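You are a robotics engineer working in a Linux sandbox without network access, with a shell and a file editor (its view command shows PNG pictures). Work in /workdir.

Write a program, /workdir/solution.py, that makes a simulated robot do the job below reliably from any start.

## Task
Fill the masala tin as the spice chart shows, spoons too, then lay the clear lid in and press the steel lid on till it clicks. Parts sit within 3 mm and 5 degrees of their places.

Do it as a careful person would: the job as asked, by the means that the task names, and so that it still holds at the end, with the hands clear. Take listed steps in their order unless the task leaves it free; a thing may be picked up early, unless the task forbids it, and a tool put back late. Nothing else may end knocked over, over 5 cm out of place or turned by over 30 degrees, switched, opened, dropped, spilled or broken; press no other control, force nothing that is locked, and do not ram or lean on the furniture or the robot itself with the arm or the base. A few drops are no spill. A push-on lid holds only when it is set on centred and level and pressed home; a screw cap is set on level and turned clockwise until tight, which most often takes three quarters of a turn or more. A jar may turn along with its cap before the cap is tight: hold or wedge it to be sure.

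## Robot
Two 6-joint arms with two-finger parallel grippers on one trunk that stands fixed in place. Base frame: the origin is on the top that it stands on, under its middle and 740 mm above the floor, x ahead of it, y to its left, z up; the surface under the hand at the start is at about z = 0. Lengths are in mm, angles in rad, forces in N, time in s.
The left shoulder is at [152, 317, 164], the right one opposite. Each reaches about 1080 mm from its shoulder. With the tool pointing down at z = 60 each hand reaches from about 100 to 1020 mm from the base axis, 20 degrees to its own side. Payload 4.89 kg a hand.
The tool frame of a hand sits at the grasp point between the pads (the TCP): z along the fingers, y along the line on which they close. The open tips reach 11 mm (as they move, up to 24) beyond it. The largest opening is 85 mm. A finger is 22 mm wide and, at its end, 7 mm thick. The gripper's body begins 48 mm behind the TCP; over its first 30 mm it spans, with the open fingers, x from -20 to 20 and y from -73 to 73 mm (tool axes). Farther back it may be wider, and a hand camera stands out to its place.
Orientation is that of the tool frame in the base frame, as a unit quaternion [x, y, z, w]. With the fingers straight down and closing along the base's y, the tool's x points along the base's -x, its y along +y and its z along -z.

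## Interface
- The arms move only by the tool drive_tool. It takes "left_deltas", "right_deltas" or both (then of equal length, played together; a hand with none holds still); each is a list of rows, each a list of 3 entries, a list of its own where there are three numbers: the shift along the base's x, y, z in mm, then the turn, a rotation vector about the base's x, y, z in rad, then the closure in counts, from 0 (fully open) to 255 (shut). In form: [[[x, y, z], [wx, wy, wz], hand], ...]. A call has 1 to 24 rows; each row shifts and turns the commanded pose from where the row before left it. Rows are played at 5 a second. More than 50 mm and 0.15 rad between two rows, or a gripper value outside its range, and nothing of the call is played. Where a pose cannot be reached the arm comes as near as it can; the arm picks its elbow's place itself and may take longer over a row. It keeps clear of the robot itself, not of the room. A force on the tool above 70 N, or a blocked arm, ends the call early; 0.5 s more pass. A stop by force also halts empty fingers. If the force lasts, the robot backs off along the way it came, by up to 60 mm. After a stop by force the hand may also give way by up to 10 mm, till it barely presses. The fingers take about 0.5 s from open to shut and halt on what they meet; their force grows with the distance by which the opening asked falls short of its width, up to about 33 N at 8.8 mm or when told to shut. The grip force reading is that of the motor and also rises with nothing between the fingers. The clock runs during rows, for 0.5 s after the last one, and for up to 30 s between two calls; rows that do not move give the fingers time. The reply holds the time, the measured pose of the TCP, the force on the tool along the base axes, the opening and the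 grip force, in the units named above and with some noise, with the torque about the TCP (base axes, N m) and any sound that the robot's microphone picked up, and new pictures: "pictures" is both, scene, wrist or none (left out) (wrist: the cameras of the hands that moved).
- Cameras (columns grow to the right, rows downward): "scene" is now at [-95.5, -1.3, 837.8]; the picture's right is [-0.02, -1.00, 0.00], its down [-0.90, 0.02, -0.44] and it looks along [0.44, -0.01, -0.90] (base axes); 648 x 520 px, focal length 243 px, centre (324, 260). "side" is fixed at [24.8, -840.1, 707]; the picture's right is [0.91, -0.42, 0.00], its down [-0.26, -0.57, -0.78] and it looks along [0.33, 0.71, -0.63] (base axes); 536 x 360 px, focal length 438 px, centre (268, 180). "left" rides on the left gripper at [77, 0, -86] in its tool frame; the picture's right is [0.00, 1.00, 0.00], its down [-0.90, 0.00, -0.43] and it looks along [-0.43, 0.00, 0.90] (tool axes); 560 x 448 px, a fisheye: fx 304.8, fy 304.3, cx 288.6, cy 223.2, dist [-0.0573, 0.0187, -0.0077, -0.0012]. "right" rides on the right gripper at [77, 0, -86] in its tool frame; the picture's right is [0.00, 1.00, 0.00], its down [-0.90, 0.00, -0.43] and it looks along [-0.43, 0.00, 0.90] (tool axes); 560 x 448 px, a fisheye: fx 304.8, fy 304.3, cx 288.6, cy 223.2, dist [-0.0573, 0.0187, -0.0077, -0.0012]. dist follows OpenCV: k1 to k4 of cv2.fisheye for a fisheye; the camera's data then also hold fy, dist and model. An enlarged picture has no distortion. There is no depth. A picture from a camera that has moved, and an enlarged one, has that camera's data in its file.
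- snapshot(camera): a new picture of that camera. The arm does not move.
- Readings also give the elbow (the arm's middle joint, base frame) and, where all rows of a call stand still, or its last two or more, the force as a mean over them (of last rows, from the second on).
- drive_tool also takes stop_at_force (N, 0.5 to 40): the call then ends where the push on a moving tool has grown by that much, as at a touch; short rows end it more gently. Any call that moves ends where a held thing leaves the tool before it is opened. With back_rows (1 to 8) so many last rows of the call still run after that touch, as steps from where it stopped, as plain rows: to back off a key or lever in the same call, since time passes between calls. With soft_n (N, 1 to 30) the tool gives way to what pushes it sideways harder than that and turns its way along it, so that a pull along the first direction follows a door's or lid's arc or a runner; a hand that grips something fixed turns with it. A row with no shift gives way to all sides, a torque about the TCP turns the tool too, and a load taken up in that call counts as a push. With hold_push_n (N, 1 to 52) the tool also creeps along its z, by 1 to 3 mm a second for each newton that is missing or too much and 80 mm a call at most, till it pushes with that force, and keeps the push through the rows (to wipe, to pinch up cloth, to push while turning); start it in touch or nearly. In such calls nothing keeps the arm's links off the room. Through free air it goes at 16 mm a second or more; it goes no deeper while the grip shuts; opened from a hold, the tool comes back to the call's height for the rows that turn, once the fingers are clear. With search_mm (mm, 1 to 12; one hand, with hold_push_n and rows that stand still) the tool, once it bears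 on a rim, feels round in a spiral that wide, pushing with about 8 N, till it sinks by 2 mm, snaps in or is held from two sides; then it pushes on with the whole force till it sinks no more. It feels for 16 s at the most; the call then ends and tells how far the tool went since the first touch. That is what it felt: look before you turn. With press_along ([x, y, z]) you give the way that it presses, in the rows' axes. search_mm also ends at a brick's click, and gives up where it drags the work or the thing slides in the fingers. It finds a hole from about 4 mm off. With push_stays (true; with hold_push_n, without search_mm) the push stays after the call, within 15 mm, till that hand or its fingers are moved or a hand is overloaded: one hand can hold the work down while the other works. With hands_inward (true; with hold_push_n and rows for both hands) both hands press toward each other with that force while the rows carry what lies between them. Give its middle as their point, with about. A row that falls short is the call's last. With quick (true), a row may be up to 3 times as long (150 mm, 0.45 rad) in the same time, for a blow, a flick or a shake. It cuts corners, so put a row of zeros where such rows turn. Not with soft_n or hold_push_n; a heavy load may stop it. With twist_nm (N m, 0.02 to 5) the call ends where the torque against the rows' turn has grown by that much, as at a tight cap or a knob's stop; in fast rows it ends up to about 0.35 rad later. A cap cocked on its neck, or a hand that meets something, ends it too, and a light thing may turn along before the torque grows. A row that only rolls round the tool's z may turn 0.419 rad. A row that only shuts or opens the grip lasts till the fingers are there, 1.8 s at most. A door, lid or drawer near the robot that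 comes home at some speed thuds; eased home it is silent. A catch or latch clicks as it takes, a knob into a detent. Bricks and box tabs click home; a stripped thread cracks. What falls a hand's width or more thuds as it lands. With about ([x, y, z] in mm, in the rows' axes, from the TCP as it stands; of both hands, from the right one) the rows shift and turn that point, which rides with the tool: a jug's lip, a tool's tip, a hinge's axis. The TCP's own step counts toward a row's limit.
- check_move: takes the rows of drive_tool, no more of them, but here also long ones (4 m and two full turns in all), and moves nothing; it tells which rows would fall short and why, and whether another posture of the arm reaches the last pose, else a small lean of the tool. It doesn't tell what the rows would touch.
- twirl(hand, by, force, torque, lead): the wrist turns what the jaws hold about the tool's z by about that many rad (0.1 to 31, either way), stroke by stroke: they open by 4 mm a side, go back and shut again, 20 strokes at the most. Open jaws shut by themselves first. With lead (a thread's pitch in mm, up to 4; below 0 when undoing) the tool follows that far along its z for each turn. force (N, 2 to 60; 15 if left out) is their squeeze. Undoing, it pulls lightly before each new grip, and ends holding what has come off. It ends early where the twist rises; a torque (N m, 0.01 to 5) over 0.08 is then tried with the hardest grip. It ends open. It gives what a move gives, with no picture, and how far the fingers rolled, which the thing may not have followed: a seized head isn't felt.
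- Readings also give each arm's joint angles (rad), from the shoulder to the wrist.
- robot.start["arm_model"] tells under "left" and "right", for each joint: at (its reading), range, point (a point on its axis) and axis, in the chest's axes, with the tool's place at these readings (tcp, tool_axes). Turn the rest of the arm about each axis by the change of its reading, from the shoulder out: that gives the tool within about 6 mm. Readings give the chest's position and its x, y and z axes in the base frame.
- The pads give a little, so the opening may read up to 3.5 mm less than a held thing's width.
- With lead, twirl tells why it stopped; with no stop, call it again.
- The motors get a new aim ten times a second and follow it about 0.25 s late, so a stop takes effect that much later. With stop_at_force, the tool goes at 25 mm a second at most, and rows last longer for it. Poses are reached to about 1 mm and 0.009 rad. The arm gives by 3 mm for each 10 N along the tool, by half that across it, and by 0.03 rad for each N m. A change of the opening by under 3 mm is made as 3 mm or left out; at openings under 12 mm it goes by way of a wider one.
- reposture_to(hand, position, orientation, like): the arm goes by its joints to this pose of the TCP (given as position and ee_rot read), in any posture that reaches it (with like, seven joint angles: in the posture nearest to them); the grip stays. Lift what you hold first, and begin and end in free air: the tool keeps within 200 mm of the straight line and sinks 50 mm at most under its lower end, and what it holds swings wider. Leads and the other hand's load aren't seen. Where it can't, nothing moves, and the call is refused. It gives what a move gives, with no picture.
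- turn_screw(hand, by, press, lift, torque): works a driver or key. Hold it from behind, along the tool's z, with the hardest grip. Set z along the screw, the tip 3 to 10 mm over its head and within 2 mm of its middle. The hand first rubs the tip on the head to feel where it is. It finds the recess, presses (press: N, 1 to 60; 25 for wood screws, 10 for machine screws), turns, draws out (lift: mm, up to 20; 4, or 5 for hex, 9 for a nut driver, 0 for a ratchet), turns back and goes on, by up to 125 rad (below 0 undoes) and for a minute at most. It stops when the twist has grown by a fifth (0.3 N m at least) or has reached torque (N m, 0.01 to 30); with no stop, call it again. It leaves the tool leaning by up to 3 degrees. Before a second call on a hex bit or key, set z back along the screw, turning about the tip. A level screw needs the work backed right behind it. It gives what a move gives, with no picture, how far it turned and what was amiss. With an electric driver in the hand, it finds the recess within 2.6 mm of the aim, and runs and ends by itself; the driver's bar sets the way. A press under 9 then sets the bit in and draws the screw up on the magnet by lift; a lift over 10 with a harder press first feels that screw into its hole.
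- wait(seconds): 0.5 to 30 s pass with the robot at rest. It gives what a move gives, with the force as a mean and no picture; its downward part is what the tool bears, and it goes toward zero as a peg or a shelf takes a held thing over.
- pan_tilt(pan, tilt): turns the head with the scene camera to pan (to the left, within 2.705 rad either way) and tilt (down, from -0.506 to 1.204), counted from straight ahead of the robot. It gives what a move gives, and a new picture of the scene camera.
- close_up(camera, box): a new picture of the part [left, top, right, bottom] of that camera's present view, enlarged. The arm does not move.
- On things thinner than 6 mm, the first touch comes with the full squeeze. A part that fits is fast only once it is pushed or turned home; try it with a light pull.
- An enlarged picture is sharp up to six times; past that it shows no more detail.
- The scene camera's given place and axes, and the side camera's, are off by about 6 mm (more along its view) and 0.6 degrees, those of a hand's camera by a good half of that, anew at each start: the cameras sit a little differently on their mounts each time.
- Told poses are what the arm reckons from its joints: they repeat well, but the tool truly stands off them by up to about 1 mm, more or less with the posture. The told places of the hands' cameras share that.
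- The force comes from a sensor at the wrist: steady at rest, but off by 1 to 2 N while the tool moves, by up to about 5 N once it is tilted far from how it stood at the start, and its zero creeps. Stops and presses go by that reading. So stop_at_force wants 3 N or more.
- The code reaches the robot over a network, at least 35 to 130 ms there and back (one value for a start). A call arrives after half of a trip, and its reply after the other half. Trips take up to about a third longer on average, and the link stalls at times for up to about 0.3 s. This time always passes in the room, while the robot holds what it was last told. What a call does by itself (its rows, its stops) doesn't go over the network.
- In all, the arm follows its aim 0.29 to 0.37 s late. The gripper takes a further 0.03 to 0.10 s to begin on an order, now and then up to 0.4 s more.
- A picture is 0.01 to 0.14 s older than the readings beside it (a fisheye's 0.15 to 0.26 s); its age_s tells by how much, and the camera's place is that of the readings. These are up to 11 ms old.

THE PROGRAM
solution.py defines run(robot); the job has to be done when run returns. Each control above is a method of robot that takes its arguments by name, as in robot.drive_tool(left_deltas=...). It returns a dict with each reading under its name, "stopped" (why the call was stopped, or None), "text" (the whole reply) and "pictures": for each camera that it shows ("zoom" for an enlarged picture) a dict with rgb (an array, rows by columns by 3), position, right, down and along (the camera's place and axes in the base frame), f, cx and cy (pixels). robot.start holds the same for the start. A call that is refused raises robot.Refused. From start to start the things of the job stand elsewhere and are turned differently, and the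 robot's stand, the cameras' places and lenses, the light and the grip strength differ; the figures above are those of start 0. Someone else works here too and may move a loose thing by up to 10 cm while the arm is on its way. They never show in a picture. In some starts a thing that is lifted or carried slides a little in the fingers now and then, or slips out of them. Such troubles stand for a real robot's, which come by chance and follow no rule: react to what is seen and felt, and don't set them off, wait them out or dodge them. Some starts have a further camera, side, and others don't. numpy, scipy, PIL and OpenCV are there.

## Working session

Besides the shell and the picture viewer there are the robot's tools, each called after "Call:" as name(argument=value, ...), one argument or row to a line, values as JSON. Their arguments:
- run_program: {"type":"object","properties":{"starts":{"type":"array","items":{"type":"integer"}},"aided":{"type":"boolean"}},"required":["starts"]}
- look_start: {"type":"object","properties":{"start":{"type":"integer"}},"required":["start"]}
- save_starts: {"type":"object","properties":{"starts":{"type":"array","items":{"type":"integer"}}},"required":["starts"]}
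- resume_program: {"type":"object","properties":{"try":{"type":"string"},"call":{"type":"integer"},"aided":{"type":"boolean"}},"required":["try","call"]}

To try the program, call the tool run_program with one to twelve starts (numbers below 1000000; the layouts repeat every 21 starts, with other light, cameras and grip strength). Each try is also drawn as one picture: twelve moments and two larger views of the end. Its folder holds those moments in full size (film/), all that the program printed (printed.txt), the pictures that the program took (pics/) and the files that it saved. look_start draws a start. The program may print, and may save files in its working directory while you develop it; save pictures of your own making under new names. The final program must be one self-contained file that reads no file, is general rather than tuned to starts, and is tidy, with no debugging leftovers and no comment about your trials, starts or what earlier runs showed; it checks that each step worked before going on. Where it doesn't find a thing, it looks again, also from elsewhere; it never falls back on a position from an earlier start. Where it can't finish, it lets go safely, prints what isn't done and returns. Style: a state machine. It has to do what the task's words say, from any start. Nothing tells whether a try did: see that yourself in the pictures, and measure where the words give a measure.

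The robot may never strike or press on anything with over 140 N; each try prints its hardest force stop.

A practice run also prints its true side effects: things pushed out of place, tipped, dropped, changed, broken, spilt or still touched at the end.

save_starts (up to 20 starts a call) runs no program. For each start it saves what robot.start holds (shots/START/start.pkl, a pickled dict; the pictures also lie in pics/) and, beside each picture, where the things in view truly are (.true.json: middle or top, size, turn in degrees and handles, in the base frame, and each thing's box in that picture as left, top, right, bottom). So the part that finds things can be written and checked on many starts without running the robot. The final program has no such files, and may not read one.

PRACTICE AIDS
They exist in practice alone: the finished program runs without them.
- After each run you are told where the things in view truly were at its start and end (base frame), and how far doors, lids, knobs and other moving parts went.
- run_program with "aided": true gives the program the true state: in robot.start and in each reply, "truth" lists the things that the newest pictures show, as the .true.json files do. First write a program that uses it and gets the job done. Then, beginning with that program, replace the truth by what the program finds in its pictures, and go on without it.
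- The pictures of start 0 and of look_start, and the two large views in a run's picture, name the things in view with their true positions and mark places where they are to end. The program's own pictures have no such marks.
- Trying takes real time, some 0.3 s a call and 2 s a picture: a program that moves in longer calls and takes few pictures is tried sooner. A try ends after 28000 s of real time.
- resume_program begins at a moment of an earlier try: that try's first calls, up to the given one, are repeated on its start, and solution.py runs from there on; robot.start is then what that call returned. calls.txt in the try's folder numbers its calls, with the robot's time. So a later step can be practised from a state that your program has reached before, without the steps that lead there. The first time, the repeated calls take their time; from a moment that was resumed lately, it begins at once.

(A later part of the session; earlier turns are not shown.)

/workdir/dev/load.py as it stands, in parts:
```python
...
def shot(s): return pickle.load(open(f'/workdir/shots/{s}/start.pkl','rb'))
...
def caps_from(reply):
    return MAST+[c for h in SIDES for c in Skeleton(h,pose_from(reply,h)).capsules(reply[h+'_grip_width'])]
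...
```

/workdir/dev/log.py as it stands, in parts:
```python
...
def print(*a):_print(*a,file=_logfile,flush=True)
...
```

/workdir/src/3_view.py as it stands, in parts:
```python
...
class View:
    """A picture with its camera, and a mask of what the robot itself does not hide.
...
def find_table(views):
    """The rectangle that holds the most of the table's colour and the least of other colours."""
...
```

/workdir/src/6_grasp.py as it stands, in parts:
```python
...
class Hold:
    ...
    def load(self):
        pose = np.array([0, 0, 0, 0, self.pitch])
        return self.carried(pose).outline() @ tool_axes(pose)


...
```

View /workdir/v/show.png

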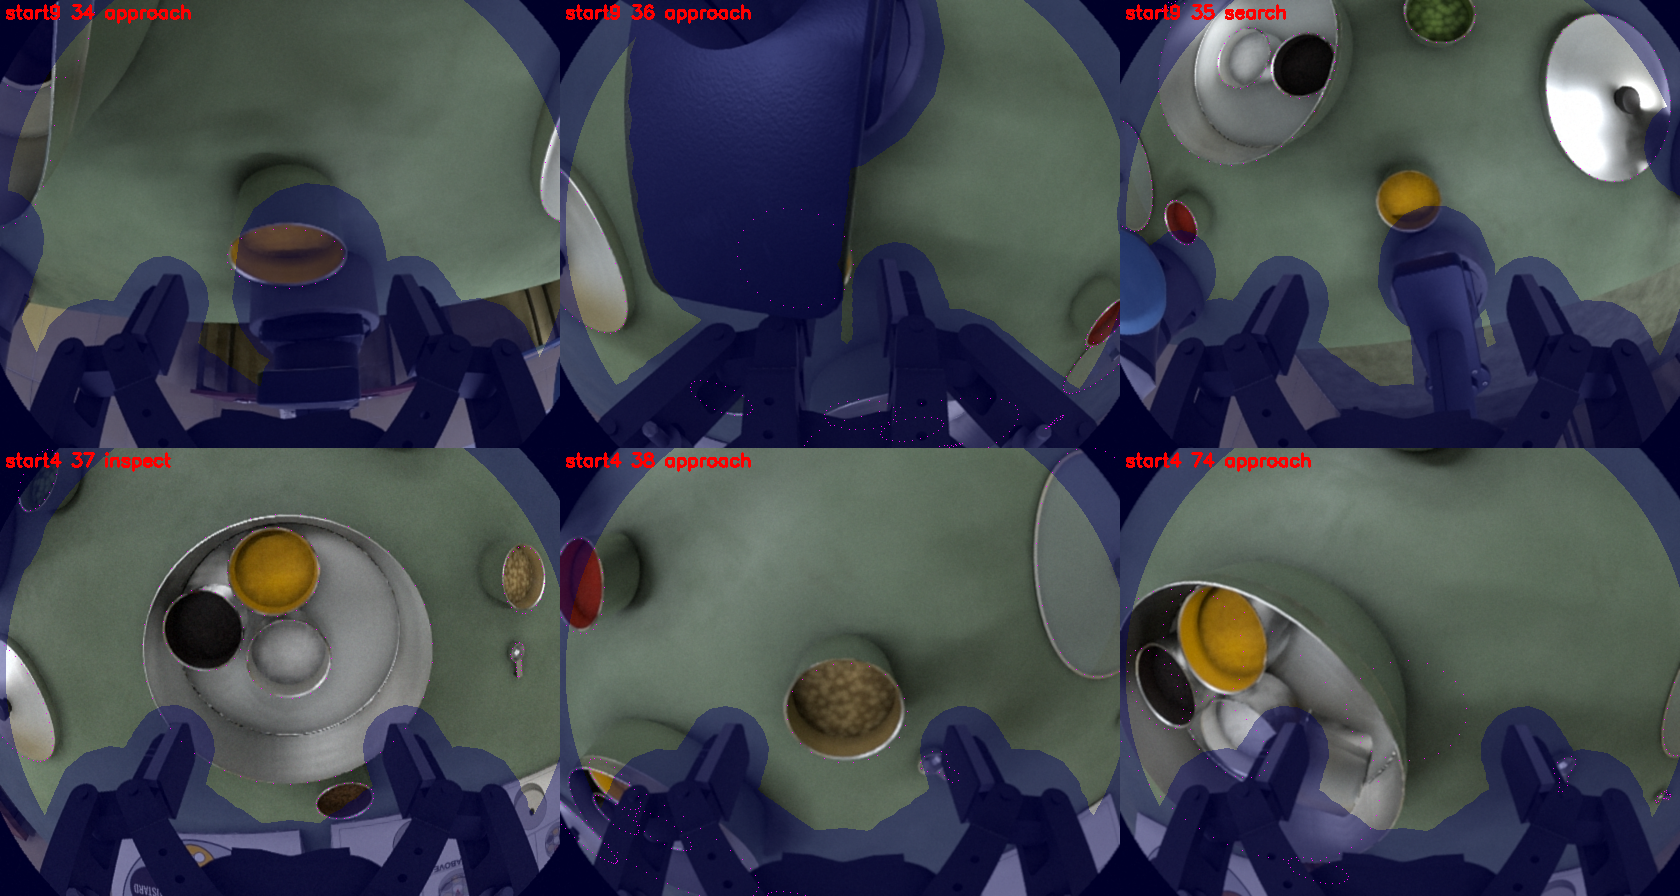

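```bash
cd /workdir && cat runs/029_start1/log.txt | cut -c1-220; cat runs/029_start1/printed.txt; sed -n 150,260p runs/029_start16/log.txt | cut -c1-200
```

```text
[0] t15 cpu0.4 survey None 
[11] t16 cpu1.0 read_chart None 
[13] t18 cpu0.1 search None tin[285. 182.]
   camera 5 [-4.   1.6 -3.2  2.2 -4.   0.3] spread 0.20
   locate tin [278.8 181.3  -0. ] -> [276.5 185.7   0. ] view None
[14] t37 cpu5.3 calibrate None tin[276. 186.] cup[215. 347.] cup[362.  -3.] cup[446. 170.] cup[110.  24.] cup[222.   1.]
   camera 5 [-2.1 -1.4  7.8 -2.3 -2.8  0.6] spread 0.25
[29] t62 cpu4.8 calibrate None tin[276. 185.] cup[215. 345.] cup[363.  -4.] cup[446. 170.] cup[110.  24.] cup[222.  -1.] spo[382. 410.]
[46] t110 cpu4.4 search None tin[276. 185.] cup[215. 345.] cup[363.  -3.] cup[446. 170.] cup[109.  22.] cup[223.  -1.] spo[383. 412.] cup[ 292. -178.] cup[422. 548.] spo[482. 448.] ste[  91. -210.] cle[247. 589.]
[80] t113 cpu0.2 approach salt cup right [ 292.4 -178.2   44.4   24.     0. ] w58 a0.0 o85.0 direct True s48
[83] t117 cpu0.1 inspect salt cup 
[86] t122 cpu0.3 approach salt cup right [ 292.  -178.7   44.4   24.     0. ] w58 a0.0 o85.0 direct True s48
[90] t128 cpu0.1 grasp salt cup w 57.2
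   lower short 0.2 above [-0.1  0.3] xy err [0.3 0.5] F [-0.4 -0.2  0.7]
[94] t141 cpu0.3 put salt cup 
[102] t145 cpu0.1 inspect salt cup saltcu:0.4
[107] t154 cpu0.4 approach mustard cup left [420.5 548.5  44.4  39.    0. ] w58 a0.0 o85.0 direct True s46
[113] t160 cpu0.1 grasp mustard cup w 57.6
   lower short -0.3 above [0.3 0.4] xy err [0.4 0.2] F [ 0.2 -0.4  1.2]
[117] t175 cpu0.5 put mustard cup 
[125] t179 cpu0.1 inspect mustard cup saltcu:0.3 mustcu:0.4
[130] t184 cpu0.2 approach turmeric cup left [109.4  21.8  44.4 -21.    0. ] w58 a0.0 o85.0 direct True s34
[134] t190 cpu0.1 grasp turmeric cup w 57.6
   lower short -0.3 above [ 0.7 -0.1] xy err [ 1.  -0.5] F [ 0.  -0.1  1.2]
   trim [ 1.  -0.5] -> [-0.1 -0.2]
[138] t203 cpu0.3 put turmeric cup 
[147] t207 cpu0.1 inspect turmeric cup saltcu:0.8 mustcu:0.3 turmcu:0.3
[152] t211 cpu0.3 approach coriander cup left [445.4 170.6  44.4 -15.    0. ] w58 a0.0 o85.0 direct True s40
[156] t217 cpu0.1 grasp coriander cup w 57.2
   lower short -0.1 above [-0.3 -0.8] xy err [ 0.1 -0.2] F [ 0.6 -0.3  1.1]
[160] t230 cpu0.3 put coriander cup 
[168] t234 cpu0.1 inspect coriander cup saltcu:0.9 mustcu:0.4 turmcu:0.4 coricu:0.6
[173] t240 cpu2.7 approach chilli cup left [216.9 342.2  40.9 -51.   27. ] w58 a0.0 o85.0 direct False s21
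[177] t246 cpu0.1 grasp chilli cup w 56.8
   lower short -0.2 above [0.8 0.3] xy err [0.2 0.4] F [0.5 0.7 1.5]
[181] t252 cpu0.2 set_aside chilli cup 
[186] t262 cpu0.4 approach chilli cup right [280.9 370.   44.4  81.    0. ] w58 a0.0 o85.0 direct True s26
   trim [ 0.9 -0.2] -> [-0.3 -0. ]
[192] t269 cpu0.1 grasp chilli cup w 56.8
   lower short -0.4 above [0.8 0.1] xy err [ 0.2 -0.5] F [-0.5  0.3  0.7]
[197] t282 cpu0.2 put chilli cup 
[205] t286 cpu0.1 inspect chilli cup saltcu:0.7 mustcu:0.4 turmcu:0.7 coricu:0.5 chilcu:0.7
[210] t296 cpu0.2 approach cumin cup left [362.7  -2.5  44.4 -39.    0. ] w58 a0.0 o85.0 direct True s35
   trim [0.9 0.1] -> [-0.2 -0.2]
[216] t303 cpu0.1 grasp cumin cup w 57.2
   lower short 0.0 above [-0.  -0.1] xy err [ 0.7 -0.2] F [ 0.2 -0.1  0.4]
   trim [ 0.7 -0.2] -> [-0.3 -0.3]
[221] t317 cpu0.3 put cumin cup 
[230] t322 cpu0.1 inspect cumin cup saltcu:0.9 mustcu:0.2 turmcu:0.6 coricu:0.5 chilcu:0.5 cumicu:0.6
[235] t326 cpu0.3 approach cardamom cup left [242.6  18.5  51.  -48.    0. ] w5.5 a0.0 o26 direct True s39
[239] t331 cpu0.1 grasp cardamom cup w 5.2
   lower short 1.4 above [ 0.4 -0.3] xy err [-0.2 -0.3] F [ 0.2  0.  -0.5]
[243] t345 cpu0.3 put cardamom cup 
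[251] t349 cpu0.2 inspect cardamom cup saltcu:0.3 mustcu:0.2 turmcu:0.8 coricu:0.9 chilcu:1.1 cumicu:0.6 cardcu:1.4
[256] t354 cpu0.1 approach chilli spoon left [373.9 414.6  28.5 -20.8   0. ] w8 a0.0 o30 direct True s30
[260] t359 cpu0.1 grasp chilli spoon w 8.0
   lower short 0.0 above [ 0.1 -0.3] xy err [ 0.2 -0.7] F [0.1 0.3 1. ]
   trim [ 0.2 -0.7] -> [0.2 0.2]
[264] t372 cpu0.2 put chilli spoon 
[273] t376 cpu0.2 inspect chilli spoon saltcu:0.2 mustcu:0.6 turmcu:0.6 coricu:0.9 chilcu:1.2 cumicu:0.6 cardcu:1.4 chilsp:1.2/-0.9deg
[278] t381 cpu0.1 approach turmeric spoon left [489.8 446.3  28.5  -5.6   0. ] w8 a0.0 o30 direct True s28
[282] t386 cpu0.1 grasp turmeric spoon w 8.0
   lower short -0.2 above [ 0.7 -0.3] xy err [ 0.6 -0.3] F [ 0.4 -0.1  1. ]
[286] t398 cpu0.2 put turmeric spoon 
[294] t402 cpu0.2 inspect turmeric spoon saltcu:1.0 mustcu:0.4 turmcu:0.5 coricu:0.4 chilcu:0.8 cumicu:0.6 cardcu:1.3 chilsp:1.1/-0.6deg turmsp:1.3/0.1deg
[299] t413 cpu2.3 approach clear lid left [246.9 591.4  31.   75.   15. ] w19 a0.0 o54 direct False s24
   trim [ 1.4 -0.2] -> [-0.5 -0.1]
[304] t419 cpu0.1 grasp clear lid w 18.8
   lower short -0.1 above [0.2 0.6] xy err [0.3 0.5] F [-0.5  0.6  1.4]
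[309] t425 cpu0.1 set_aside clear lid 
[314] t428 cpu0.4 approach clear lid left [280.1 610.4  30.   69.    0. ] w19 a0.0 o54 direct True s49
[318] t433 cpu0.1 grasp clear lid w 18.4
   lower short 0.0 above [-0.1 -0.2] xy err [ 0.3 -0.3] F [0.1 0.  1.4]
[322] t446 cpu0.4 put clear lid 
[333] t450 cpu0.1 inspect clear lid saltcu:1.0 mustcu:0.4 turmcu:0.5 coricu:0.4 chilcu:0.8 cumicu:0.6 cardcu:1.3 chilsp:1.1/-0.6deg turmsp:1.3/0.1deg cl:1.3
[338] t461 cpu2.4 approach steel lid right [  92.  -206.9   43.4   84.    15. ] w29 a0.0 o64 direct False s24
   trim [0.7 0.4] -> [-0.5  0.4]
[344] t467 cpu0.1 grasp steel lid w 29.6
   lower short 0.3 above [ 0.3 -0.2] xy err [ 0.3 -0.1] F [-1.1 -0.2  1.1]
[349] t474 cpu0.1 set_aside steel lid 
[354] t474 cpu0.2 approach steel lid right [ 200.3 -150.1   42.3   36.     0. ] w29 a0.0 o64 direct True s48
[355] t479 cpu0.1 inspect steel lid saltcu:1.0 mustcu:0.4 turmcu:0.5 coricu:0.4 chilcu:0.8 cumicu:0.6 cardcu:1.3 chilsp:1.1/-0.6deg turmsp:1.3/0.1deg cl:1.6
[360] t484 cpu0.3 approach steel lid right [ 200.1 -151.3   42.3   36.     0. ] w29 a0.0 o64 direct True s48
[364] t490 cpu0.1 grasp steel lid w 29.6
   lower short 1.5 above [0.7 0.1] xy err [1.1 0.1] F [ 0.1 -0.4  1.5]
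   trim [1.1 0.1] -> [ 0.6 -0.1]
[368] t504 cpu0.4 put steel lid 
[380] t506 cpu0.1 inspect steel lid saltcu:1.0 mustcu:0.4 turmcu:0.5 coricu:0.4 chilcu:0.8 cumicu:0.6 cardcu:1.3 chilsp:1.1/-0.6deg turmsp:1.3/0.1deg cl:1.6 st:0.0
   TEXT ["right joints allow a turn about the tool's z of: [3.84, -2.094]", 'heard: snap']
[384] t518 cpu0.0 press steel lid 
The tin is filled and closed.
[390] t523 cpu0.0 finish steel lid 
closed True troubles [] tries {'salt cup': {'approach': 2, 'put': 1}, 'chilli cup': {'approach': 2, 'put': 1}, 'clear lid': {'approach': 2, 'put': 1}, 'steel lid': {'approach': 3, 'put': 1, 'press': 1}}
[621] t881 cpu0.2 inspect salt cup saltcu:0.7 mustcu:2.0 turmcu:0.9 coricu:0.3 chilcu:0.6 cumicu:0.7 cardcu:0.6 chilsp:1.3/-0.6deg turmsp:2.4/-0.6deg
[626] t888 cpu3.1 approach turmeric spoon right [ 132.7 -106.2   56.4    6.    27. ] w20 a0.0 o26 direct False s-24
[630] t892 cpu0.0 grasp turmeric spoon w 26.0
grasp: the fingers met something on the way to the spoon
[632] t893 cpu0.0 recover turmeric spoon 
[633] t898 cpu0.2 inspect turmeric spoon saltcu:0.9 mustcu:1.3 turmcu:1.3 coricu:1.0 chilcu:0.8 cumicu:1.4 cardcu:1.3 chilsp:1.1/-0.4deg turmsp:2.0/-0.3deg
[638] t901 cpu0.3 approach clear lid left [179.3 150.6  30.  -39.    0. ] w19 a0.0 o54 direct True s49
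[641] t909 cpu0.3 inspect clear lid saltcu:0.9 mustcu:0.6 turmcu:1.2 coricu:0.8 chilcu:0.3 cumicu:0.4 cardcu:0.3 chilsp:1.1/-0.5deg turmsp:2.6/-0.7deg
   locate spoon [ 134.1 -124.4   28. ] -> [ 137.3 -124.3   28. ] view 130
[645] t924 cpu3.5 approach turmeric spoon right [ 128.3 -120.7   56.4   99.8   27. ] w8 a0.0 o12.0 direct False s-7
[651] t939 cpu0.1 nudge turmeric cup 
[659] t946 cpu0.4 inspect turmeric cup saltcu:0.5 mustcu:0.6 turmcu:2.1 coricu:0.6 chilcu:0.4 cumicu:0.7 cardcu:0.6 chilsp:1.3/-0.2deg turmsp:2.1/17.3deg
[667] t959 cpu0.0 nudge turmeric cup 
[674] t963 cpu0.2 inspect turmeric cup saltcu:1.4 mustcu:0.7 turmcu:0.2 coricu:0.5 chilcu:0.5 cumicu:0.5 cardcu:0.3 chilsp:1.4/-0.4deg turmsp:2.0/-0.2deg
[679] t968 cpu0.3 approach clear lid left [179.3 150.6  30.  -39.    0. ] w19 a0.0 o54 direct True s49
[682] t975 cpu0.3 inspect clear lid saltcu:0.7 mustcu:0.6 turmcu:0.8 coricu:0.5 chilcu:0.3 cumicu:0.6 cardcu:0.6 chilsp:1.1/-0.5deg turmsp:1.9/-0.8deg
[686] t980 cpu0.3 approach clear lid left [179. 151.  30. -39.   0.] w19 a0.0 o54 direct True s49
[690] t985 cpu0.1 grasp clear lid w 18.8
[694] t987 cpu0.2 put clear lid 
put: stopped in row 6 (left hand): the held thing left the tool; the commanded pose is now the measured one
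   no hold 0.0 19.3
   forget clear lid [261.4 105.7  58.3]
[697] t988 cpu0.0 recover clear lid 
[698] t991 cpu0.2 search clear lid tin[ 189. -105.] cup[ 131. -117.] spo[248. -95.] cup[249. -94.] cup[210. -48.] spo[ 128. -116.] cup[ 170. -163.] cup[ 229. -152.] cup[151. -59.] ste[ 303. -522.] cup
[702] t995 cpu0.2 approach clear lid left [224.8 131.2  30.  -36.    0. ] w19 a0.0 o54 direct True s48
[706] t1000 cpu0.1 grasp clear lid w 18.8
   lower short -0.2 above [0.3 0.4] xy err [ 0.3 -0.2] F [0.4 0.5 1. ]
[710] t1014 cpu0.4 put clear lid 
[721] t1018 cpu0.1 inspect clear lid saltcu:0.7 mustcu:0.6 turmcu:0.8 coricu:0.5 chilcu:0.3 cumicu:0.6 cardcu:0.6 chilsp:1.1/-0.5deg turmsp:1.9/-0.8deg cl:0.7
[726] t1024 cpu0.4 approach steel lid right [ 303.5 -522.3   42.3  -54.     0. ] w29 a0.0 o64 direct True s46
[729] t1028 cpu0.1 inspect steel lid saltcu:0.7 mustcu:0.6 turmcu:0.8 coricu:0.5 chilcu:0.3 cumicu:0.6 cardcu:0.6 chilsp:1.1/-0.5deg turmsp:1.9/-0.8deg cl:0.8
[732] t1033 cpu0.4 approach steel lid right [ 303.8 -521.1   42.3  -54.     0. ] w29 a0.0 o64 direct True s46
[736] t1040 cpu0.1 grasp steel lid w 29.6
   lower short 2.9 above [-0.5 -0.7] xy err [-0.4  0.2] F [-0.6 -0.1 -2.1]
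[740] t1055 cpu0.5 put steel lid 
[752] t1058 cpu0.1 inspect steel lid saltcu:0.7 mustcu:0.6 turmcu:0.8 coricu:0.5 chilcu:0.3 cumicu:0.6 cardcu:0.6 chilsp:1.1/-0.5deg turmsp:1.9/-0.8deg cl:0.8 st:0.0
   TEXT ["right joints allow a turn about the tool's z of: [2.967, -2.967]", 'heard: snap']
[756] t1070 cpu0.0 press steel lid 
The tin is filled and closed.
[762] t1073 cpu0.0 finish steel lid 
```

```bash
cd /workdir && for d in runs/*; do n=$(wc -l < $d/calls.txt 2>/dev/null); s=$(cat $d/printed.txt $d/log.txt 2>/dev/null | grep -c -i "left the tool\|slipped"); echo "$d calls $n slips $s"; done | awk '$3>100'; grep -h -i -A3 "left the tool" runs/0{1,2}*/log.txt runs/0{1,2}*/printed.txt 2>/dev/null | cut -c1-170 | head -60; cat runs/029_start4/printed.txt
```

```text
runs/007_start3 calls  slips 0
runs/011_start0 calls 227 slips 0
runs/011_start105 calls 225 slips 0
runs/011_start126 calls 225 slips 0
runs/011_start147 calls 200 slips 0
runs/011_start168 calls 225 slips 0
runs/011_start189 calls 226 slips 0
runs/011_start210 calls 225 slips 0
runs/011_start231 calls 225 slips 0
runs/011_start252 calls 223 slips 2
runs/011_start273 calls 227 slips 0
runs/012_start0 calls 530 slips 0
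runs/013_start0 calls 1413 slips 0
runs/014_start0 calls 205 slips 0
runs/016_start0 calls 203 slips 0
runs/019_start0 calls 697 slips 0
runs/020_start1 calls 300 slips 0
runs/020_start11 calls 375 slips 0
runs/020_start16 calls 286 slips 1
runs/023_start0 calls 187 slips 0
runs/025_start0 calls 212 slips 0
runs/026_start1 calls 536 slips 0
runs/026_start2 calls 437 slips 0
runs/026_start7 calls 543 slips 0
runs/027_start4 calls 405 slips 2
runs/027_start9 calls 544 slips 0
runs/028_start3 calls  slips 0
runs/029_start1 calls 392 slips 0
runs/029_start16 calls 764 slips 1
runs/029_start4 calls 423 slips 2
runs/029_start9 calls 426 slips 0
put: stopped in row 7 (right hand): the held thing left the tool; the commanded pose is now the measured one
   no hold 0.0 25.0
[64] t71 cpu0.0 recover salt cup 
[64] t74 cpu0.1 search salt cup 
--
put: stopped in row 6 (left hand): the held thing left the tool; the commanded pose is now the measured one
   no hold 0.0 19.3
   forget clear lid [261.4 105.7  58.3]
[697] t988 cpu0.0 recover clear lid 
--
put: stopped in row 12 (left hand): the held thing left the tool; the commanded pose is now the measured one
   no hold 0.0 25.4
   forget coriander cup [311.5 -76.5  84.7]
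[153] t204 cpu0.0 recover coriander cup 
--
STOP stopped in row 3 (right hand): the held thing left the tool; the commanded pose is now the measured one
0 [([24, -30, -16], 55, 0.0), ([40, -47, -53], 0, 0.0), ([100, -197, -100], 0, 0.0), ([40, -48, -100], 0, 0.0)]
moved [ 288. -204.   20.] [ 328. -251.   20.]
1 [([1, 0, -2], 0, 56.4), ([1, 0, -2], 0, 56.4), ([1, 0, -2], 0, 56.4), ([1, 0, -2], 0, 56.4)]
--
STOP stopped in row 5 (right hand): the held thing left the tool; the commanded pose is now the measured one
9 [([0, 0, -23], 0, 57.8), ([0, 0, -23], 0, 57.8), ([1, 0, -22], 0, 57.8), ([5, -39, -105], 0, 0.0), ([-33, 56, -105], 0, 0.0)]
10 moved 200 [ 296. -202.   20.] [ 263. -146.   20.] 209.6
10 [([0, 0, -22], 0, 56.8), ([0, 0, -22], 0, 56.8), ([0, 0, -23], 0, 56.8), ([0, 0, -23], 0, 56.8), ([0, 0, -17], 1, 56.4)]
STOP stopped in row 7 (right hand): the held thing left the tool; the commanded pose is now the measured one
12 [([0, 0, -23], 0, 56.4), ([0, 0, -23], 0, 56.4), ([1, 0, -24], 0, 56.4), ([-53, -34, -105], 0, 0.0), ([-112, 116, -105], 0, 0.0)]
13 moved 200 [ 263. -146.   20.] [150. -30.  20.] 272.1
--
put: stopped in row 9 (right hand): the held thing left the tool; the commanded pose is now the measured one
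[215] t295 cpu0.0 recover cardamom cup 
[215] t298 cpu0.1 search cardamom cup 
[219] t303 cpu0.3 approach cardamom cup right [345.3 -77.4  51.   33.    0. ] w5.5 a0.0 o26 direct True s40
--
<run_path>.Trouble: stopped in row 4 (right hand): the held thing left the tool; the commanded pose is now the measured one
--
closed False troubles ['stopped in row 7 (right hand): the held thing left the tool; the comma'] tries {'salt cup': {'approach': 2, 'put': 2}, 'chilli cup': {'approach': 
--
closed False troubles ['stopped in row 12 (left hand): the held thing left the tool; the comma'] tries {'salt cup': {'approach': 2, 'put': 1}, 'coriander cup': {'approach
closed False troubles ['stopped in row 12 (left hand): the held thing left the tool; the comma'] tries {'salt cup': {'approach': 2, 'put': 1}, 'coriander cup': {'approach': 2, 'put': 1}}bash: runs/007_start3/calls.txt: No such file or directory
bash: runs/028_start3/calls.txt: No such file or directory
```

```bash
cd /workdir && cat dev/calib.py dev/aid.py dev/things.py dev/tile.py; cat shots/0/pics/*scene*.true.json | head -c 3500
```

```text
"""per-run camera calibration from the recorded calibrate views"""
from load import *
import load
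RUNS=['020_start1','020_start11','020_start16','026_start1','026_start2','026_start7','027_start4','027_start9']
VERB=0
class FA:
    def __init__(s,d,e):s.axes=Rotation.from_quat(d['readings'][d['hand']+'_ee_rot']).as_matrix();s.camera_error=e
def cview(d,E):
    pic=dict(d['pic']);pic['rgb']=cv2.imdecode(pic['rgb'],1)
    v=View(pic,caps_from(d['readings']),12 if d['hand'] else 0)
    if d['hand'] and E[d['hand']] is not None:v=v.corrected(FA(d,0).axes,E[d['hand']])
    v.d=d;w=World();world_from_truth(w,d['truth']);v.true=w.things;return v
def calibrate(V):
    E={h:None for h in SIDES};S={}
    for h in SIDES:
        s=S[h]=[]
        for d in V:
            if d['state']=='calibrate' and d['hand']==h:
                v=cview(d,E);t=[t for t in v.true if t.kind is TIN]
                f=t and measure(v,t[0],30)
                if f:s.append((v,FA(d,0).axes,f))
    F={h:fit_camera(S[h]) for h in SIDES};VERB and print([round(float(f[1]),2) for f in F.values()])
    return {h:F[h][0] if F[h][1]<.6 else fit_camera(S[h][2:])[0] for h in SIDES},S
if __name__=='__main__':
    np.set_printoptions(suppress=True,precision=1,linewidth=200)
    out={}
    for r in RUNS:
        V=load_views(r);E,S=calibrate(V);out[r]=E
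        for h in SIDES:
            res=[]
            for v,_,f in S[h]:
                w=cview(v.d,E);t=[t for t in w.true if t.kind is TIN][0];g=measure(w,t);res.append(np.r_[(g.place-t.place)[:2],0,g.share])
            res=np.array(res);print(r,h,len(res),E[h]*[1,1,1,1e3,1e3,1e3],'mean',res[:,:2].mean(0),'sd',res[:,:3].std(0).round(2).tolist(),'z %.1f share %.2f'%(res[:,2].mean(),res[:,3].min()))
    pickle.dump(out,open('/workdir/dev/cal.pkl','wb'))


# ---- development aid: truth
KINDS={'masala tin':TIN,'clear inner lid':CLEAR_LID,'masala tin lid':STEEL_LID,'spice spoon':SPOON}
def world_from_truth(world,truth):
    world.things,world.boards=[],[]
    for t in truth:
        c=np.array(t['centre'],float);n=t['name']
        if n in('masala tin leaflet','spice chart'):
            yaw=np.radians(t['yaw']+90);world.boards.append(Board(t['size'][0],np.r_[c[:2],0]-92*heading(yaw),yaw))
        elif n in KINDS or n.endswith(' cup'):
            world.things.append(Thing(KINDS.get(n,CUP),np.r_[c[:2],t['foot_top_z'][0]],np.radians(t['yaw']),n[:-4] if n.endswith(' cup') else ''))
import json,glob
def things(s):
    T={}
    for f in glob.glob(f'/workdir/shots/{s}/pics/*.true.json'):
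        for t in json.load(open(f))['things']:
            T[(t['name'],tuple(t['centre']))]=t
    return list(T.values())
import sys,cv2,numpy as np
def tile(files,out,cols=3,size=460):
    ims=[]
    for f in files:
        im=cv2.imread(f) if isinstance(f,str) else f
        k=size/max(im.shape[:2]); im=cv2.resize(im,None,fx=k,fy=k,interpolation=cv2.INTER_AREA if k<1 else cv2.INTER_CUBIC)
        c=np.zeros((size,size,3),np.uint8);c[:im.shape[0],:im.shape[1]]=im
        if isinstance(f,str):cv2.putText(c,f.split('/')[-1][:-4],(3,14),0,.45,(0,255,255),1)
        ims.append(c)
    while len(ims)%cols: ims.append(ims[0]*0)
    cv2.imwrite(out,np.vstack([np.hstack(ims[i:i+cols]) for i in range(0,len(ims),cols)]))
if __name__=='__main__':
    tile(sys.argv[4:],sys.argv[1],int(sys.argv[2]),int(sys.argv[3]))
{"time_s": 0.0, "things": [{"name": "masala tin", "centre": [300.0, 27.0, 33.0], "size": [190.0, 190.0, 66.0], "yaw": -90.0, "tilt": 0, "foot_top_z": [0.0, 66.0], "box": [289, 230, 342, 284]}, {"name": "salt cup", "centre": [454.0, -195.0, 20.0], "size": [58.0, 58.0, 40.0], "yaw": -123.0, "tilt": 0, "foot_top_z": [0.0, 40.0], "box": [364, 214, 380, 231]}, {"name": "turmeric cup", "centre": [288.0, -204.0, 20.0], "size": [58.0, 58.0, 40.0], "yaw": -134.0, "tilt": 0, "foot_top_z": [0.0, 40.0], "box": [370, 251, 387, 269]}, {"name": "mustard cup", "centre": [506.0, 125.0, 20.0], "size": [58.0, 58.0, 40.0], "yaw": -104.0, "tilt": 0, "foot_top_z": [0.0, 40.0], "box": [284, 205, 299, 222]}, {"name": "coriander cup", "centre": [128.0, 239.0, 20.0], "size": [58.0, 58.0, 40.0], "yaw": -9.0, "tilt": 0, "foot_top_z": [0.0, 40.0], "box": [243, 295, 263, 314]}, {"name": "chilli cup", "centre": [145.0, 83.0, 20.0], "size": [58.0, 58.0, 40.0], "yaw": -47.0, "tilt": 0, "foot_top_z": [0.0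, 40.0], "box": [290, 289, 308, 308]}, {"name": "cardamom cup", "centre": [319.0, 175.0, 20.0], "size": [58.0, 58.0, 40.0], "yaw": 91.0, "tilt": 0, "foot_top_z": [0.0, 40.0], "box": [267, 245, 284, 263]}, {"name": "cumin cup", "centre": [451.0, -62.0, 20.0], "size": [58.0, 58.0, 40.0], "yaw": -159.0, "tilt": 0, "foot_top_z": [0.0, 40.0], "box": [331, 215, 346, 232]}, {"name": "spice spoon", "centre": [203.0, -96.0, 5.0], "size": [42.0, 20.0, 10.0], "yaw": -8.0, "tilt": 0, "foot_top_z": [0.0, 11.0], "box": [347, 278, 353, 290]}, {"name": "spice spoon", "centre": [301.0, 473.0, 5.0], "size": [42.0, 20.0, 10.0], "yaw": -162.0, "tilt": 0, "foot_top_z": [0.0, 11.0]}, {"name": "clear inner lid", "centre": [331.0, 313.0, 9.0], "size": [181.0, 181.0, 18.0], "yaw": -179.0, "tilt": 0, "foot_top_z": [0.0, 18.0], "box": [217, 234, 265, 276]}, {"name": "masala tin lid", "centre": [338.0, -436.0, 18.0], "size": [198.0, 198.0, 36.0], "yaw": 4.0, "tilt": 0, "foot_top_z": [0.0, 36.0], "box": [410, 228, 463, 274]}, {"name": "spice chart", "centre": [625.0, -144.0, 133.0], "size": [300.0, 193.0, 265.0], "yaw": -83.0, "tilt": 0, "foot_top_z": [0.0, 265.0], "box": [318, 125, 403, 215]}, {"name": "masala tin leaflet", "centre": [662.0, 247.0, 133.0], "size": [420.0, 193.0, 265.0], "yaw": -90.0, "tilt": 0, "foot_top_z": [0.0, 265.0], "box": [192, 123, 314, 205]}]}
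```

```bash
cd /workdir && cat dev/t_stock.py dev/t_measure.py; sed -n 60,150p runs/029_start16/log.txt | cut -c1-190 | grep -v "^\[.*grasp\|^\[.*recover" | head -60; ls -la runs/02[067]*/views.pkl
```

```text
from calib import *
import collections,time,load
np.set_printoptions(suppress=True,precision=2,linewidth=200);CAL=pickle.load(open('cal.pkl','rb'));R=collections.defaultdict(list);bad=[]
def tally(v,T,tag):
    for f,s,ok in DBG:
        c=[t for t in T if t.kind is f.kind and apart(t.place,f.place)<(25 if tag[0]!='cal' else 7) and (f.kind is not SPOON or abs(wrap(t.yaw-f.yaw))<.5)]
        R[tag[0],f.kind.name,bool(c),bool(ok)].append([s,f.score,f.share,apart(c[0].place,f.place) if c else 0])
        if bool(c)!=bool(ok):bad.append((tag,f.kind.name,f.place.round(),bool(c),round(float(s),2),round(float(f.share),2)))
    DBG.clear()
for r in RUNS:
    A=load_views(r);TT=World();world_from_truth(TT,true_things(int(r.split('start')[1])))
    for d in A:
        if not(d['state'] in('calibrate','search')) or d['step']!='None':continue
        v=cview(d,CAL[r]);w=World();w.table=Table(*d['table']);w.boards=TT.boards;T=v.true+TT.things;t0=time.time()
        if not d['hand']:
            if v.picture['f']<300:
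                g=list(spot(v,w,TIN,v.position,700));tally(v,T,('scene',r,d['i']));print(r,'scene tin',len(g))
            continue
        w.things=[replace(t) for t in v.true if t.kind is TIN] or [replace(t) for t in TT.things if t.kind is TIN]
        take_stock(v,w);dt=time.time()-t0;tally(v,T,('cal',r,d['i']));R['time','',0,0].append([dt]*4)
        for t in v.true:
            if t.kind is not TIN and well_seen(v.without([o for o in v.true+TT.boards if o is not t]),t):
                hit=any(o.kind is t.kind and apart(o.place,t.place)<7 for o in w.things);R['recall',t.kind.name,hit,0].append([v.grain(t.place)]*4)
                if not hit:bad.append((('miss',r,d['i']),str(t),t.place))
for k in sorted(R,key=str):a=np.array(R[k]);print(k,len(a),*[np.percentile(a[:,i],[0,10,100]) for i in range(4)])
for b in bad:print(b)
from calib import *
import collections
np.set_printoptions(suppress=True,precision=2,linewidth=200)
CAL=pickle.load(open('cal.pkl','rb'));rng=np.random.default_rng(0);R=collections.defaultdict(list);bad=[]
def level(t):return t.place[2]
for r in sys.argv[1:] or RUNS:
    seen=collections.Counter()
    for d in load_views(r):
        if not d['hand'] or d['state'] in('search',):continue
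        seen[d['state'],d['step']]+=1
        if seen[d['state'],d['step']]>3:continue
        v=cview(d,CAL[r]);tcp=np.array(d['readings'][d['hand']+'_position']);held=d['held'] and d['held'][1]
        tin=[t for t in v.true if t.kind is TIN];lids=[t for t in v.true if t.kind in(CLEAR_LID,STEEL_LID) and t.place[2]>20]
        if d['held'] and 'lid' in d['held'][0] and lids:v2=v.without(lids[-1:])
        else:v2=v
        e0=None
        for t in sorted(v.true,key=lambda t:t.kind is not TIN):
            isheld=d['held'] and apart(t.place,held)<8 and d['held'][0].endswith(t.kind.name)
            intin=tin and t.kind is not TIN and apart(t.place,tin[0].place)<80 and not isheld
            near=apart(t.place,tcp)<(100 if intin or t.kind is TIN else 25)
            if not near or (lids and not isheld and t is not max(lids,key=lambda l:l.place[2]) and (t.kind is not TIN or any(l.kind is STEEL_LID and apart(l.place,t.place)<20 for l in lids) or (d['held'] and apart(held,t.place)<20))):continue
            if d['state'] in('approach','grasp') and (t.kind is TIN or intin) or (d['state']=='put' and intin):continue
            g=replace(t,place=t.place+np.r_[rng.uniform(-3,3,2),0],yaw=t.yaw+rng.uniform(-.08,.08)*(t.kind is SPOON))
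            f=measure(v if isheld else v2,g)
            key=(t.kind.name,'held' if isheld else d['state'] if t.kind is TIN else ('in '+d['state']) if intin else 'free')
            if f is None:R[key].append([99,99,99,0,0,0,0]);continue
            e=(f.place-t.place)[:2]
            if t.kind is TIN:e0=e
            if intin and e0 is not None:e=e-e0
            z=refine(v if isheld else v2,f,True)[0].place[2]-t.place[2]
            R[key].append([*e,np.degrees(wrap(f.yaw-t.yaw))*(t.kind is SPOON),f.share,f.score,z,getattr(f,'grow',0)])
            if length(e)>2.3 or f.share<.45:bad.append((r,d['i'],key,t.spice,e.round(1).tolist(),round(float(f.share),2)))
            for k in range(1):
                g=replace(t,place=t.place+rng.uniform(16,40)*heading(rng.uniform(0,7)))
                if not any(o.kind is g.kind and apart(o.place,g.place)<12 for o in v.true):
                    f=measure(v if isheld else v2,g);R[t.kind.name,'FALSE'].append([0,0,0,f.share if f else 0,f.score if f else 0,0,0])
for k in sorted(R):
    a=np.array(R[k]);e=np.hypot(a[:,0],a[:,1])
    print('%-24s n%4d err'%(' '.join(k),len(a)),np.percentile(e,[50,95,100]),'yaw %.1f'%np.abs(a[:,2]).max(),'share',np.percentile(a[:,3],[0,5,95,100]),'score',np.percentile(a[:,4],[0,100]),'z %.1f sd %.1f grow %.2f'%(np.median(a[:,5]),a[:,5].std(),np.median(a[:,6])))
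pickle.dump(bad,open('bad.pkl','wb'));print(len(bad))
[291] t410 cpu0.1 approach turmeric spoon right [331.8 120.9  28.5  18.2   0. ] w8 a0.0 o30 direct True s24
[298] t415 cpu0.1 approach turmeric spoon right [332.2 121.3  28.5  17.9   0. ] w8 a0.0 o30 direct True s24
[305] t421 cpu0.1 approach turmeric spoon right [332.1 120.8  28.5  18.2   0. ] w8 a0.0 o30 direct True s24
[312] t427 cpu0.1 approach turmeric spoon right [332.1 120.9  28.5  18.2   0. ] w8 a0.0 o30 direct True s24
[319] t433 cpu0.1 approach turmeric spoon right [332.5 121.1  28.5  18.5   0. ] w8 a0.0 o30 direct True s24
[326] t439 cpu0.1 approach turmeric spoon right [332.1 121.1  28.5  18.7   0. ] w8 a0.0 o30 direct True s24
[333] t444 cpu0.1 approach turmeric spoon right [332.3 121.   28.5  18.7   0. ] w8 a0.0 o30 direct True s24
[340] t450 cpu0.1 approach turmeric spoon right [331.8 120.6  28.5  18.4   0. ] w8 a0.0 o30 direct True s24
[347] t456 cpu0.1 approach turmeric spoon right [332.2 121.   28.5  18.4   0. ] w8 a0.0 o30 direct True s24
[354] t462 cpu0.1 approach turmeric spoon right [332.  121.2  28.5  17.9   0. ] w8 a0.0 o30 direct True s24
   hold True [1.8 0.  0. ] w 8.0
   hold True [-1.8 -0.   0. ] w 8.0
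   lower short 0.9 above [0.1 0.2] xy err [0.2 0.3] F [-0.2  0.5  0. ]
[362] t480 cpu0.2 put turmeric spoon 
[370] t484 cpu0.2 inspect turmeric spoon saltcu:1.4 mustcu:1.1 turmcu:1.0 coricu:1.0 chilcu:1.1 cumicu:0.5 cardcu:0.9 chilsp:1.6/-0.7deg turmsp:2.6/0.1deg
   locate spoon [ 122.  -121.5   28. ] -> [ 123.5 -118.7   28. ] view 93
[375] t494 cpu3.1 approach turmeric spoon right [ 122.6 -110.    54.    12.     0. ] w20 a0.0 o24.0 direct False s-19
grasp: the fingers met something on the way to the spoon
[384] t502 cpu0.2 inspect turmeric spoon saltcu:0.5 mustcu:0.5 turmcu:1.1 coricu:1.1 chilcu:0.4 cumicu:0.4 cardcu:1.1 chilsp:1.7/-0.9deg turmsp:2.7/-0.8deg
[389] t514 cpu3.0 approach turmeric spoon right [ 128.1 -106.6   54.   189.     0. ] w20 a0.0 o24.0 direct False s-19
grasp: the fingers met something on the way to the spoon
[397] t522 cpu0.2 inspect turmeric spoon saltcu:1.2 mustcu:0.2 turmcu:0.8 coricu:3.2 chilcu:0.3 cumicu:1.0 cardcu:0.3 chilsp:1.4/-0.6deg turmsp:2.1/-1.4deg
[402] t538 cpu0.0 nudge coriander cup 
[410] t543 cpu0.2 inspect coriander cup saltcu:0.5 mustcu:0.4 turmcu:1.1 coricu:0.5 chilcu:0.9 cumicu:0.5 cardcu:1.1 chilsp:1.5/-1.0deg turmsp:2.5/-1.0deg
[415] t551 cpu3.3 approach turmeric spoon right [ 129.4 -121.1   56.4   99.5   27. ] w8 a0.0 o12.0 direct False s-7
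[419] t566 cpu0.0 nudge salt cup 
[427] t571 cpu0.2 inspect salt cup saltcu:1.3 mustcu:0.2 turmcu:1.0 coricu:0.4 chilcu:0.8 cumicu:0.8 cardcu:3.1 chilsp:1.1/-0.6deg turmsp:2.3/-0.6deg
[432] t583 cpu0.0 nudge cardamom cup 
[439] t587 cpu0.2 inspect cardamom cup saltcu:1.1 mustcu:1.0 turmcu:0.5 coricu:0.4 chilcu:1.2 cumicu:0.9 cardcu:0.9 chilsp:1.2/-1.2deg turmsp:2.4/-0.6deg
[444] t599 cpu2.9 approach clear lid left [115.  213.2  31.4 -42.   27. ] w19 a0.0 o54 direct False s22
   trim [0.9 0.3] -> [-0.1  0.4]
   lower short -0.2 above [-0.3 -0.2] xy err [-0.7  0.5] F [ 1.4 -1.1  0. ]
[455] t612 cpu0.1 set_aside clear lid 
[460] t612 cpu0.2 approach clear lid left [179.3 150.6  30.  -39.    0. ] w19 a0.0 o54 direct True s49
[461] t618 cpu0.2 inspect clear lid saltcu:1.4 mustcu:0.3 turmcu:0.9 coricu:0.7 chilcu:0.8 cumicu:0.5 cardcu:0.6 chilsp:1.4/-0.8deg turmsp:2.8/-0.9deg
[466] t635 cpu3.7 approach turmeric spoon right [ 130.1 -106.8   56.     3.    15. ] w20 a0.0 o26 direct False s-22
grasp: the fingers met something on the way to the spoon
[479] t644 cpu0.2 inspect turmeric spoon saltcu:1.2 mustcu:0.8 turmcu:1.0 coricu:0.5 chilcu:0.9 cumicu:1.1 cardcu:0.8 chilsp:2.3/-0.8deg turmsp:2.3/-1.1deg
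[484] t648 cpu0.3 approach clear lid left [179.3 150.6  30.  -39.    0. ] w19 a0.0 o54 direct True s49
[487] t655 cpu0.3 inspect clear lid saltcu:1.9 mustcu:0.5 turmcu:1.2 coricu:0.9 chilcu:1.0 cumicu:0.3 cardcu:0.4 chilsp:1.4/-1.2deg turmsp:2.9/-1.1deg
   locate spoon [ 134.2 -124.4   28. ] -> [ 137.4 -123.7   28. ] view 110
[491] t670 cpu3.5 approach turmeric spoon right [ 128.3 -120.7   56.4   99.4   27. ] w8 a0.0 o12.0 direct False s-7
[497] t685 cpu0.1 nudge mustard cup 
[505] t690 cpu0.2 inspect mustard cup saltcu:0.7 mustcu:1.0 turmcu:1.1 coricu:0.7 chilcu:0.9 cumicu:1.0 cardcu:1.0 chilsp:1.0/-0.7deg turmsp:1.5/-4.9deg
   locate tin [ 191.1 -106.1    0. ] -> [ 187.9 -106.2    0. ] view 112
[510] t702 cpu3.6 approach turmeric spoon right [ 130.5 -126.6   56.5   95.6    0. ] w8 a0.0 o12.0 direct True s0
[515] t717 cpu0.1 nudge mustard cup 
   locate tin [ 187.9 -106.2    0. ] -> [ 191.3 -106.1    0. ] view 113
[523] t721 cpu0.2 inspect mustard cup saltcu:1.0 mustcu:3.0 turmcu:1.0 coricu:0.4 chilcu:0.9 cumicu:0.6 cardcu:1.1 chilsp:1.2/-0.5deg turmsp:2.1/-2.7deg
[528] t736 cpu0.0 nudge mustard cup 
[536] t741 cpu0.2 inspect mustard cup saltcu:1.1 mustcu:0.9 turmcu:1.3 coricu:0.2 chilcu:0.8 cumicu:0.8 cardcu:0.6 chilsp:1.3/-0.4deg turmsp:2.5/-0.4deg
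   locate spoon [ 126.3 -118.5   28. ] -> [ 132.  -115.9   28. ] view 115
[541] t756 cpu3.5 approach turmeric spoon left [ 125.7 -107.1   54.     9.     0. ] w20 a0.0 o24.0 direct False s-24
grasp: the fingers met something on the way to the spoon
[552] t765 cpu0.2 inspect turmeric spoon saltcu:1.1 mustcu:0.7 turmcu:0.5 coricu:0.4 chilcu:1.1 cumicu:0.6 cardcu:0.9 chilsp:1.1/-1.3deg turmsp:2.6/-1.3deg
   locate tin [ 189.6 -105.7    0. ] -> [ 192.9 -105.5    0. ] view 118
[557] t783 cpu3.4 approach turmeric spoon right [ 131.4 -106.1   56.   183.   -15. ] w20 a0.0 o26 direct False s-23
grasp: the fingers met something on the way to the spoon
[567] t792 cpu0.2 inspect turmeric spoon saltcu:0.7 mustcu:0.8 turmcu:1.0 coricu:0.4 chilcu:1.2 cumicu:1.2 cardcu:0.5 chilsp:1.8/-0.4deg turmsp:2.4/0.5deg
[572] t800 cpu3.7 approach turmeric spoon right [ 129.  -121.    56.4  101.    27. ] w8 a0.0 o12.0 direct False s-7
-rw-r--r-- 1 agent agent 24610798 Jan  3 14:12 runs/020_start1/views.pkl
-rw-r--r-- 1 agent agent 23552100 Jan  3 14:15 runs/020_start11/views.pkl
-rw-r--r-- 1 agent agent 24225817 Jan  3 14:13 runs/020_start16/views.pkl
-rw-r--r-- 1 agent agent 30464072 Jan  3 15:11 runs/026_start2/views.pkl
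-rw-r--r-- 1 agent agent 33223820 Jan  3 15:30 runs/027_start4/views.pkl
-rw-r--r-- 1 agent agent 35650697 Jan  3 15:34 runs/027_start9/views.pkl
```

```bash
cd /workdir/dev && cat > x.py <<'E'
from load import *
import glob
for r in sorted(glob.glob('/workdir/runs/02[0679]*/dumps.pkl')):
    s=int(r.split('start')[1].split('/')[0]);D=pickle.load(open(r,'rb'))
    if not D: continue
    d=pickle.loads(D[0]);T=true_things(s)
    print(s,'pattern %.1f'%np.degrees(d['pattern']),[(t['name'],t['yaw']+90) for t in T if t['name'] in('masala tin','spice chart','masala tin leaflet')])
for s in range(40):
    T=true_things(s);st=shot(s)
    v=View(st['pictures']['scene'],caps_from(st));t=find_table([v])
    print(s,np.degrees(t.yaw).round(1),[t['yaw']+90 for t in T if t['name']=='masala tin'],end=' | ')
E
python3 x.py
```

```text
4 pattern -6.0 [('masala tin', -7.0), ('spice chart', -5.0), ('masala tin leaflet', -9.0)]
9 pattern -1.5 [('masala tin', -2.0), ('masala tin leaflet', 1.0), ('spice chart', -7.0)]
1 pattern -6.0 [('masala tin', -6.0), ('spice chart', -1.0), ('masala tin leaflet', -3.0)]
16 pattern 10.5 [('masala tin', 11.0), ('spice chart', 8.0), ('masala tin leaflet', 15.0)]
4 pattern -6.0 [('masala tin', -7.0), ('spice chart', -5.0), ('masala tin leaflet', -9.0)]
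9 pattern -1.5 [('masala tin', -2.0), ('masala tin leaflet', 1.0), ('spice chart', -7.0)]
0 0.0 [0.0] | 1 -6.5 [-6.0] | 2 -11.5 [-11.0] | 3 -12.0 [261.0] | 4 -7.0 [-7.0] | 5 0.0 [4.0] | 6 7.0 [7.0] | 7 -4.5 [-5.0] | 8 -13.0 [-15.0] | 9 -1.5 [-2.0] | 10 3.0 [-4.0] | 11 -34.0 [-35.0] | 12 7.0 [3.0] | 13 14.0 [20.0] | 14 -14.5 [-16.0] | 15 0.0 [-2.0] | 16 10.0 [11.0] | 17 -4.0 [-4.0] | 18 -11.0 [-12.0] | 19 -7.0 [171.0] | 20 -5.0 [-1.0] | 21 0.0 [0.0] | 22 -6.5 [-6.0] | 23 -12.5 [-11.0] | 24 -12.0 [261.0] | 25 -6.5 [-7.0] | 26 0.0 [4.0] | 27 7.5 [7.0] | 28 -5.5 [-5.0] | 29 -13.0 [-15.0] | 30 -2.5 [-2.0] | 31 -3.5 [-4.0] | 32 -33.5 [-35.0] | 33 7.5 [3.0] | 34 16.0 [20.0] | 35 -13.0 [-16.0] | 36 -1.5 [-2.0] | 37 10.5 [11.0] | 38 -3.5 [-4.0] | 39 -11.0 [-12.0] | 
```

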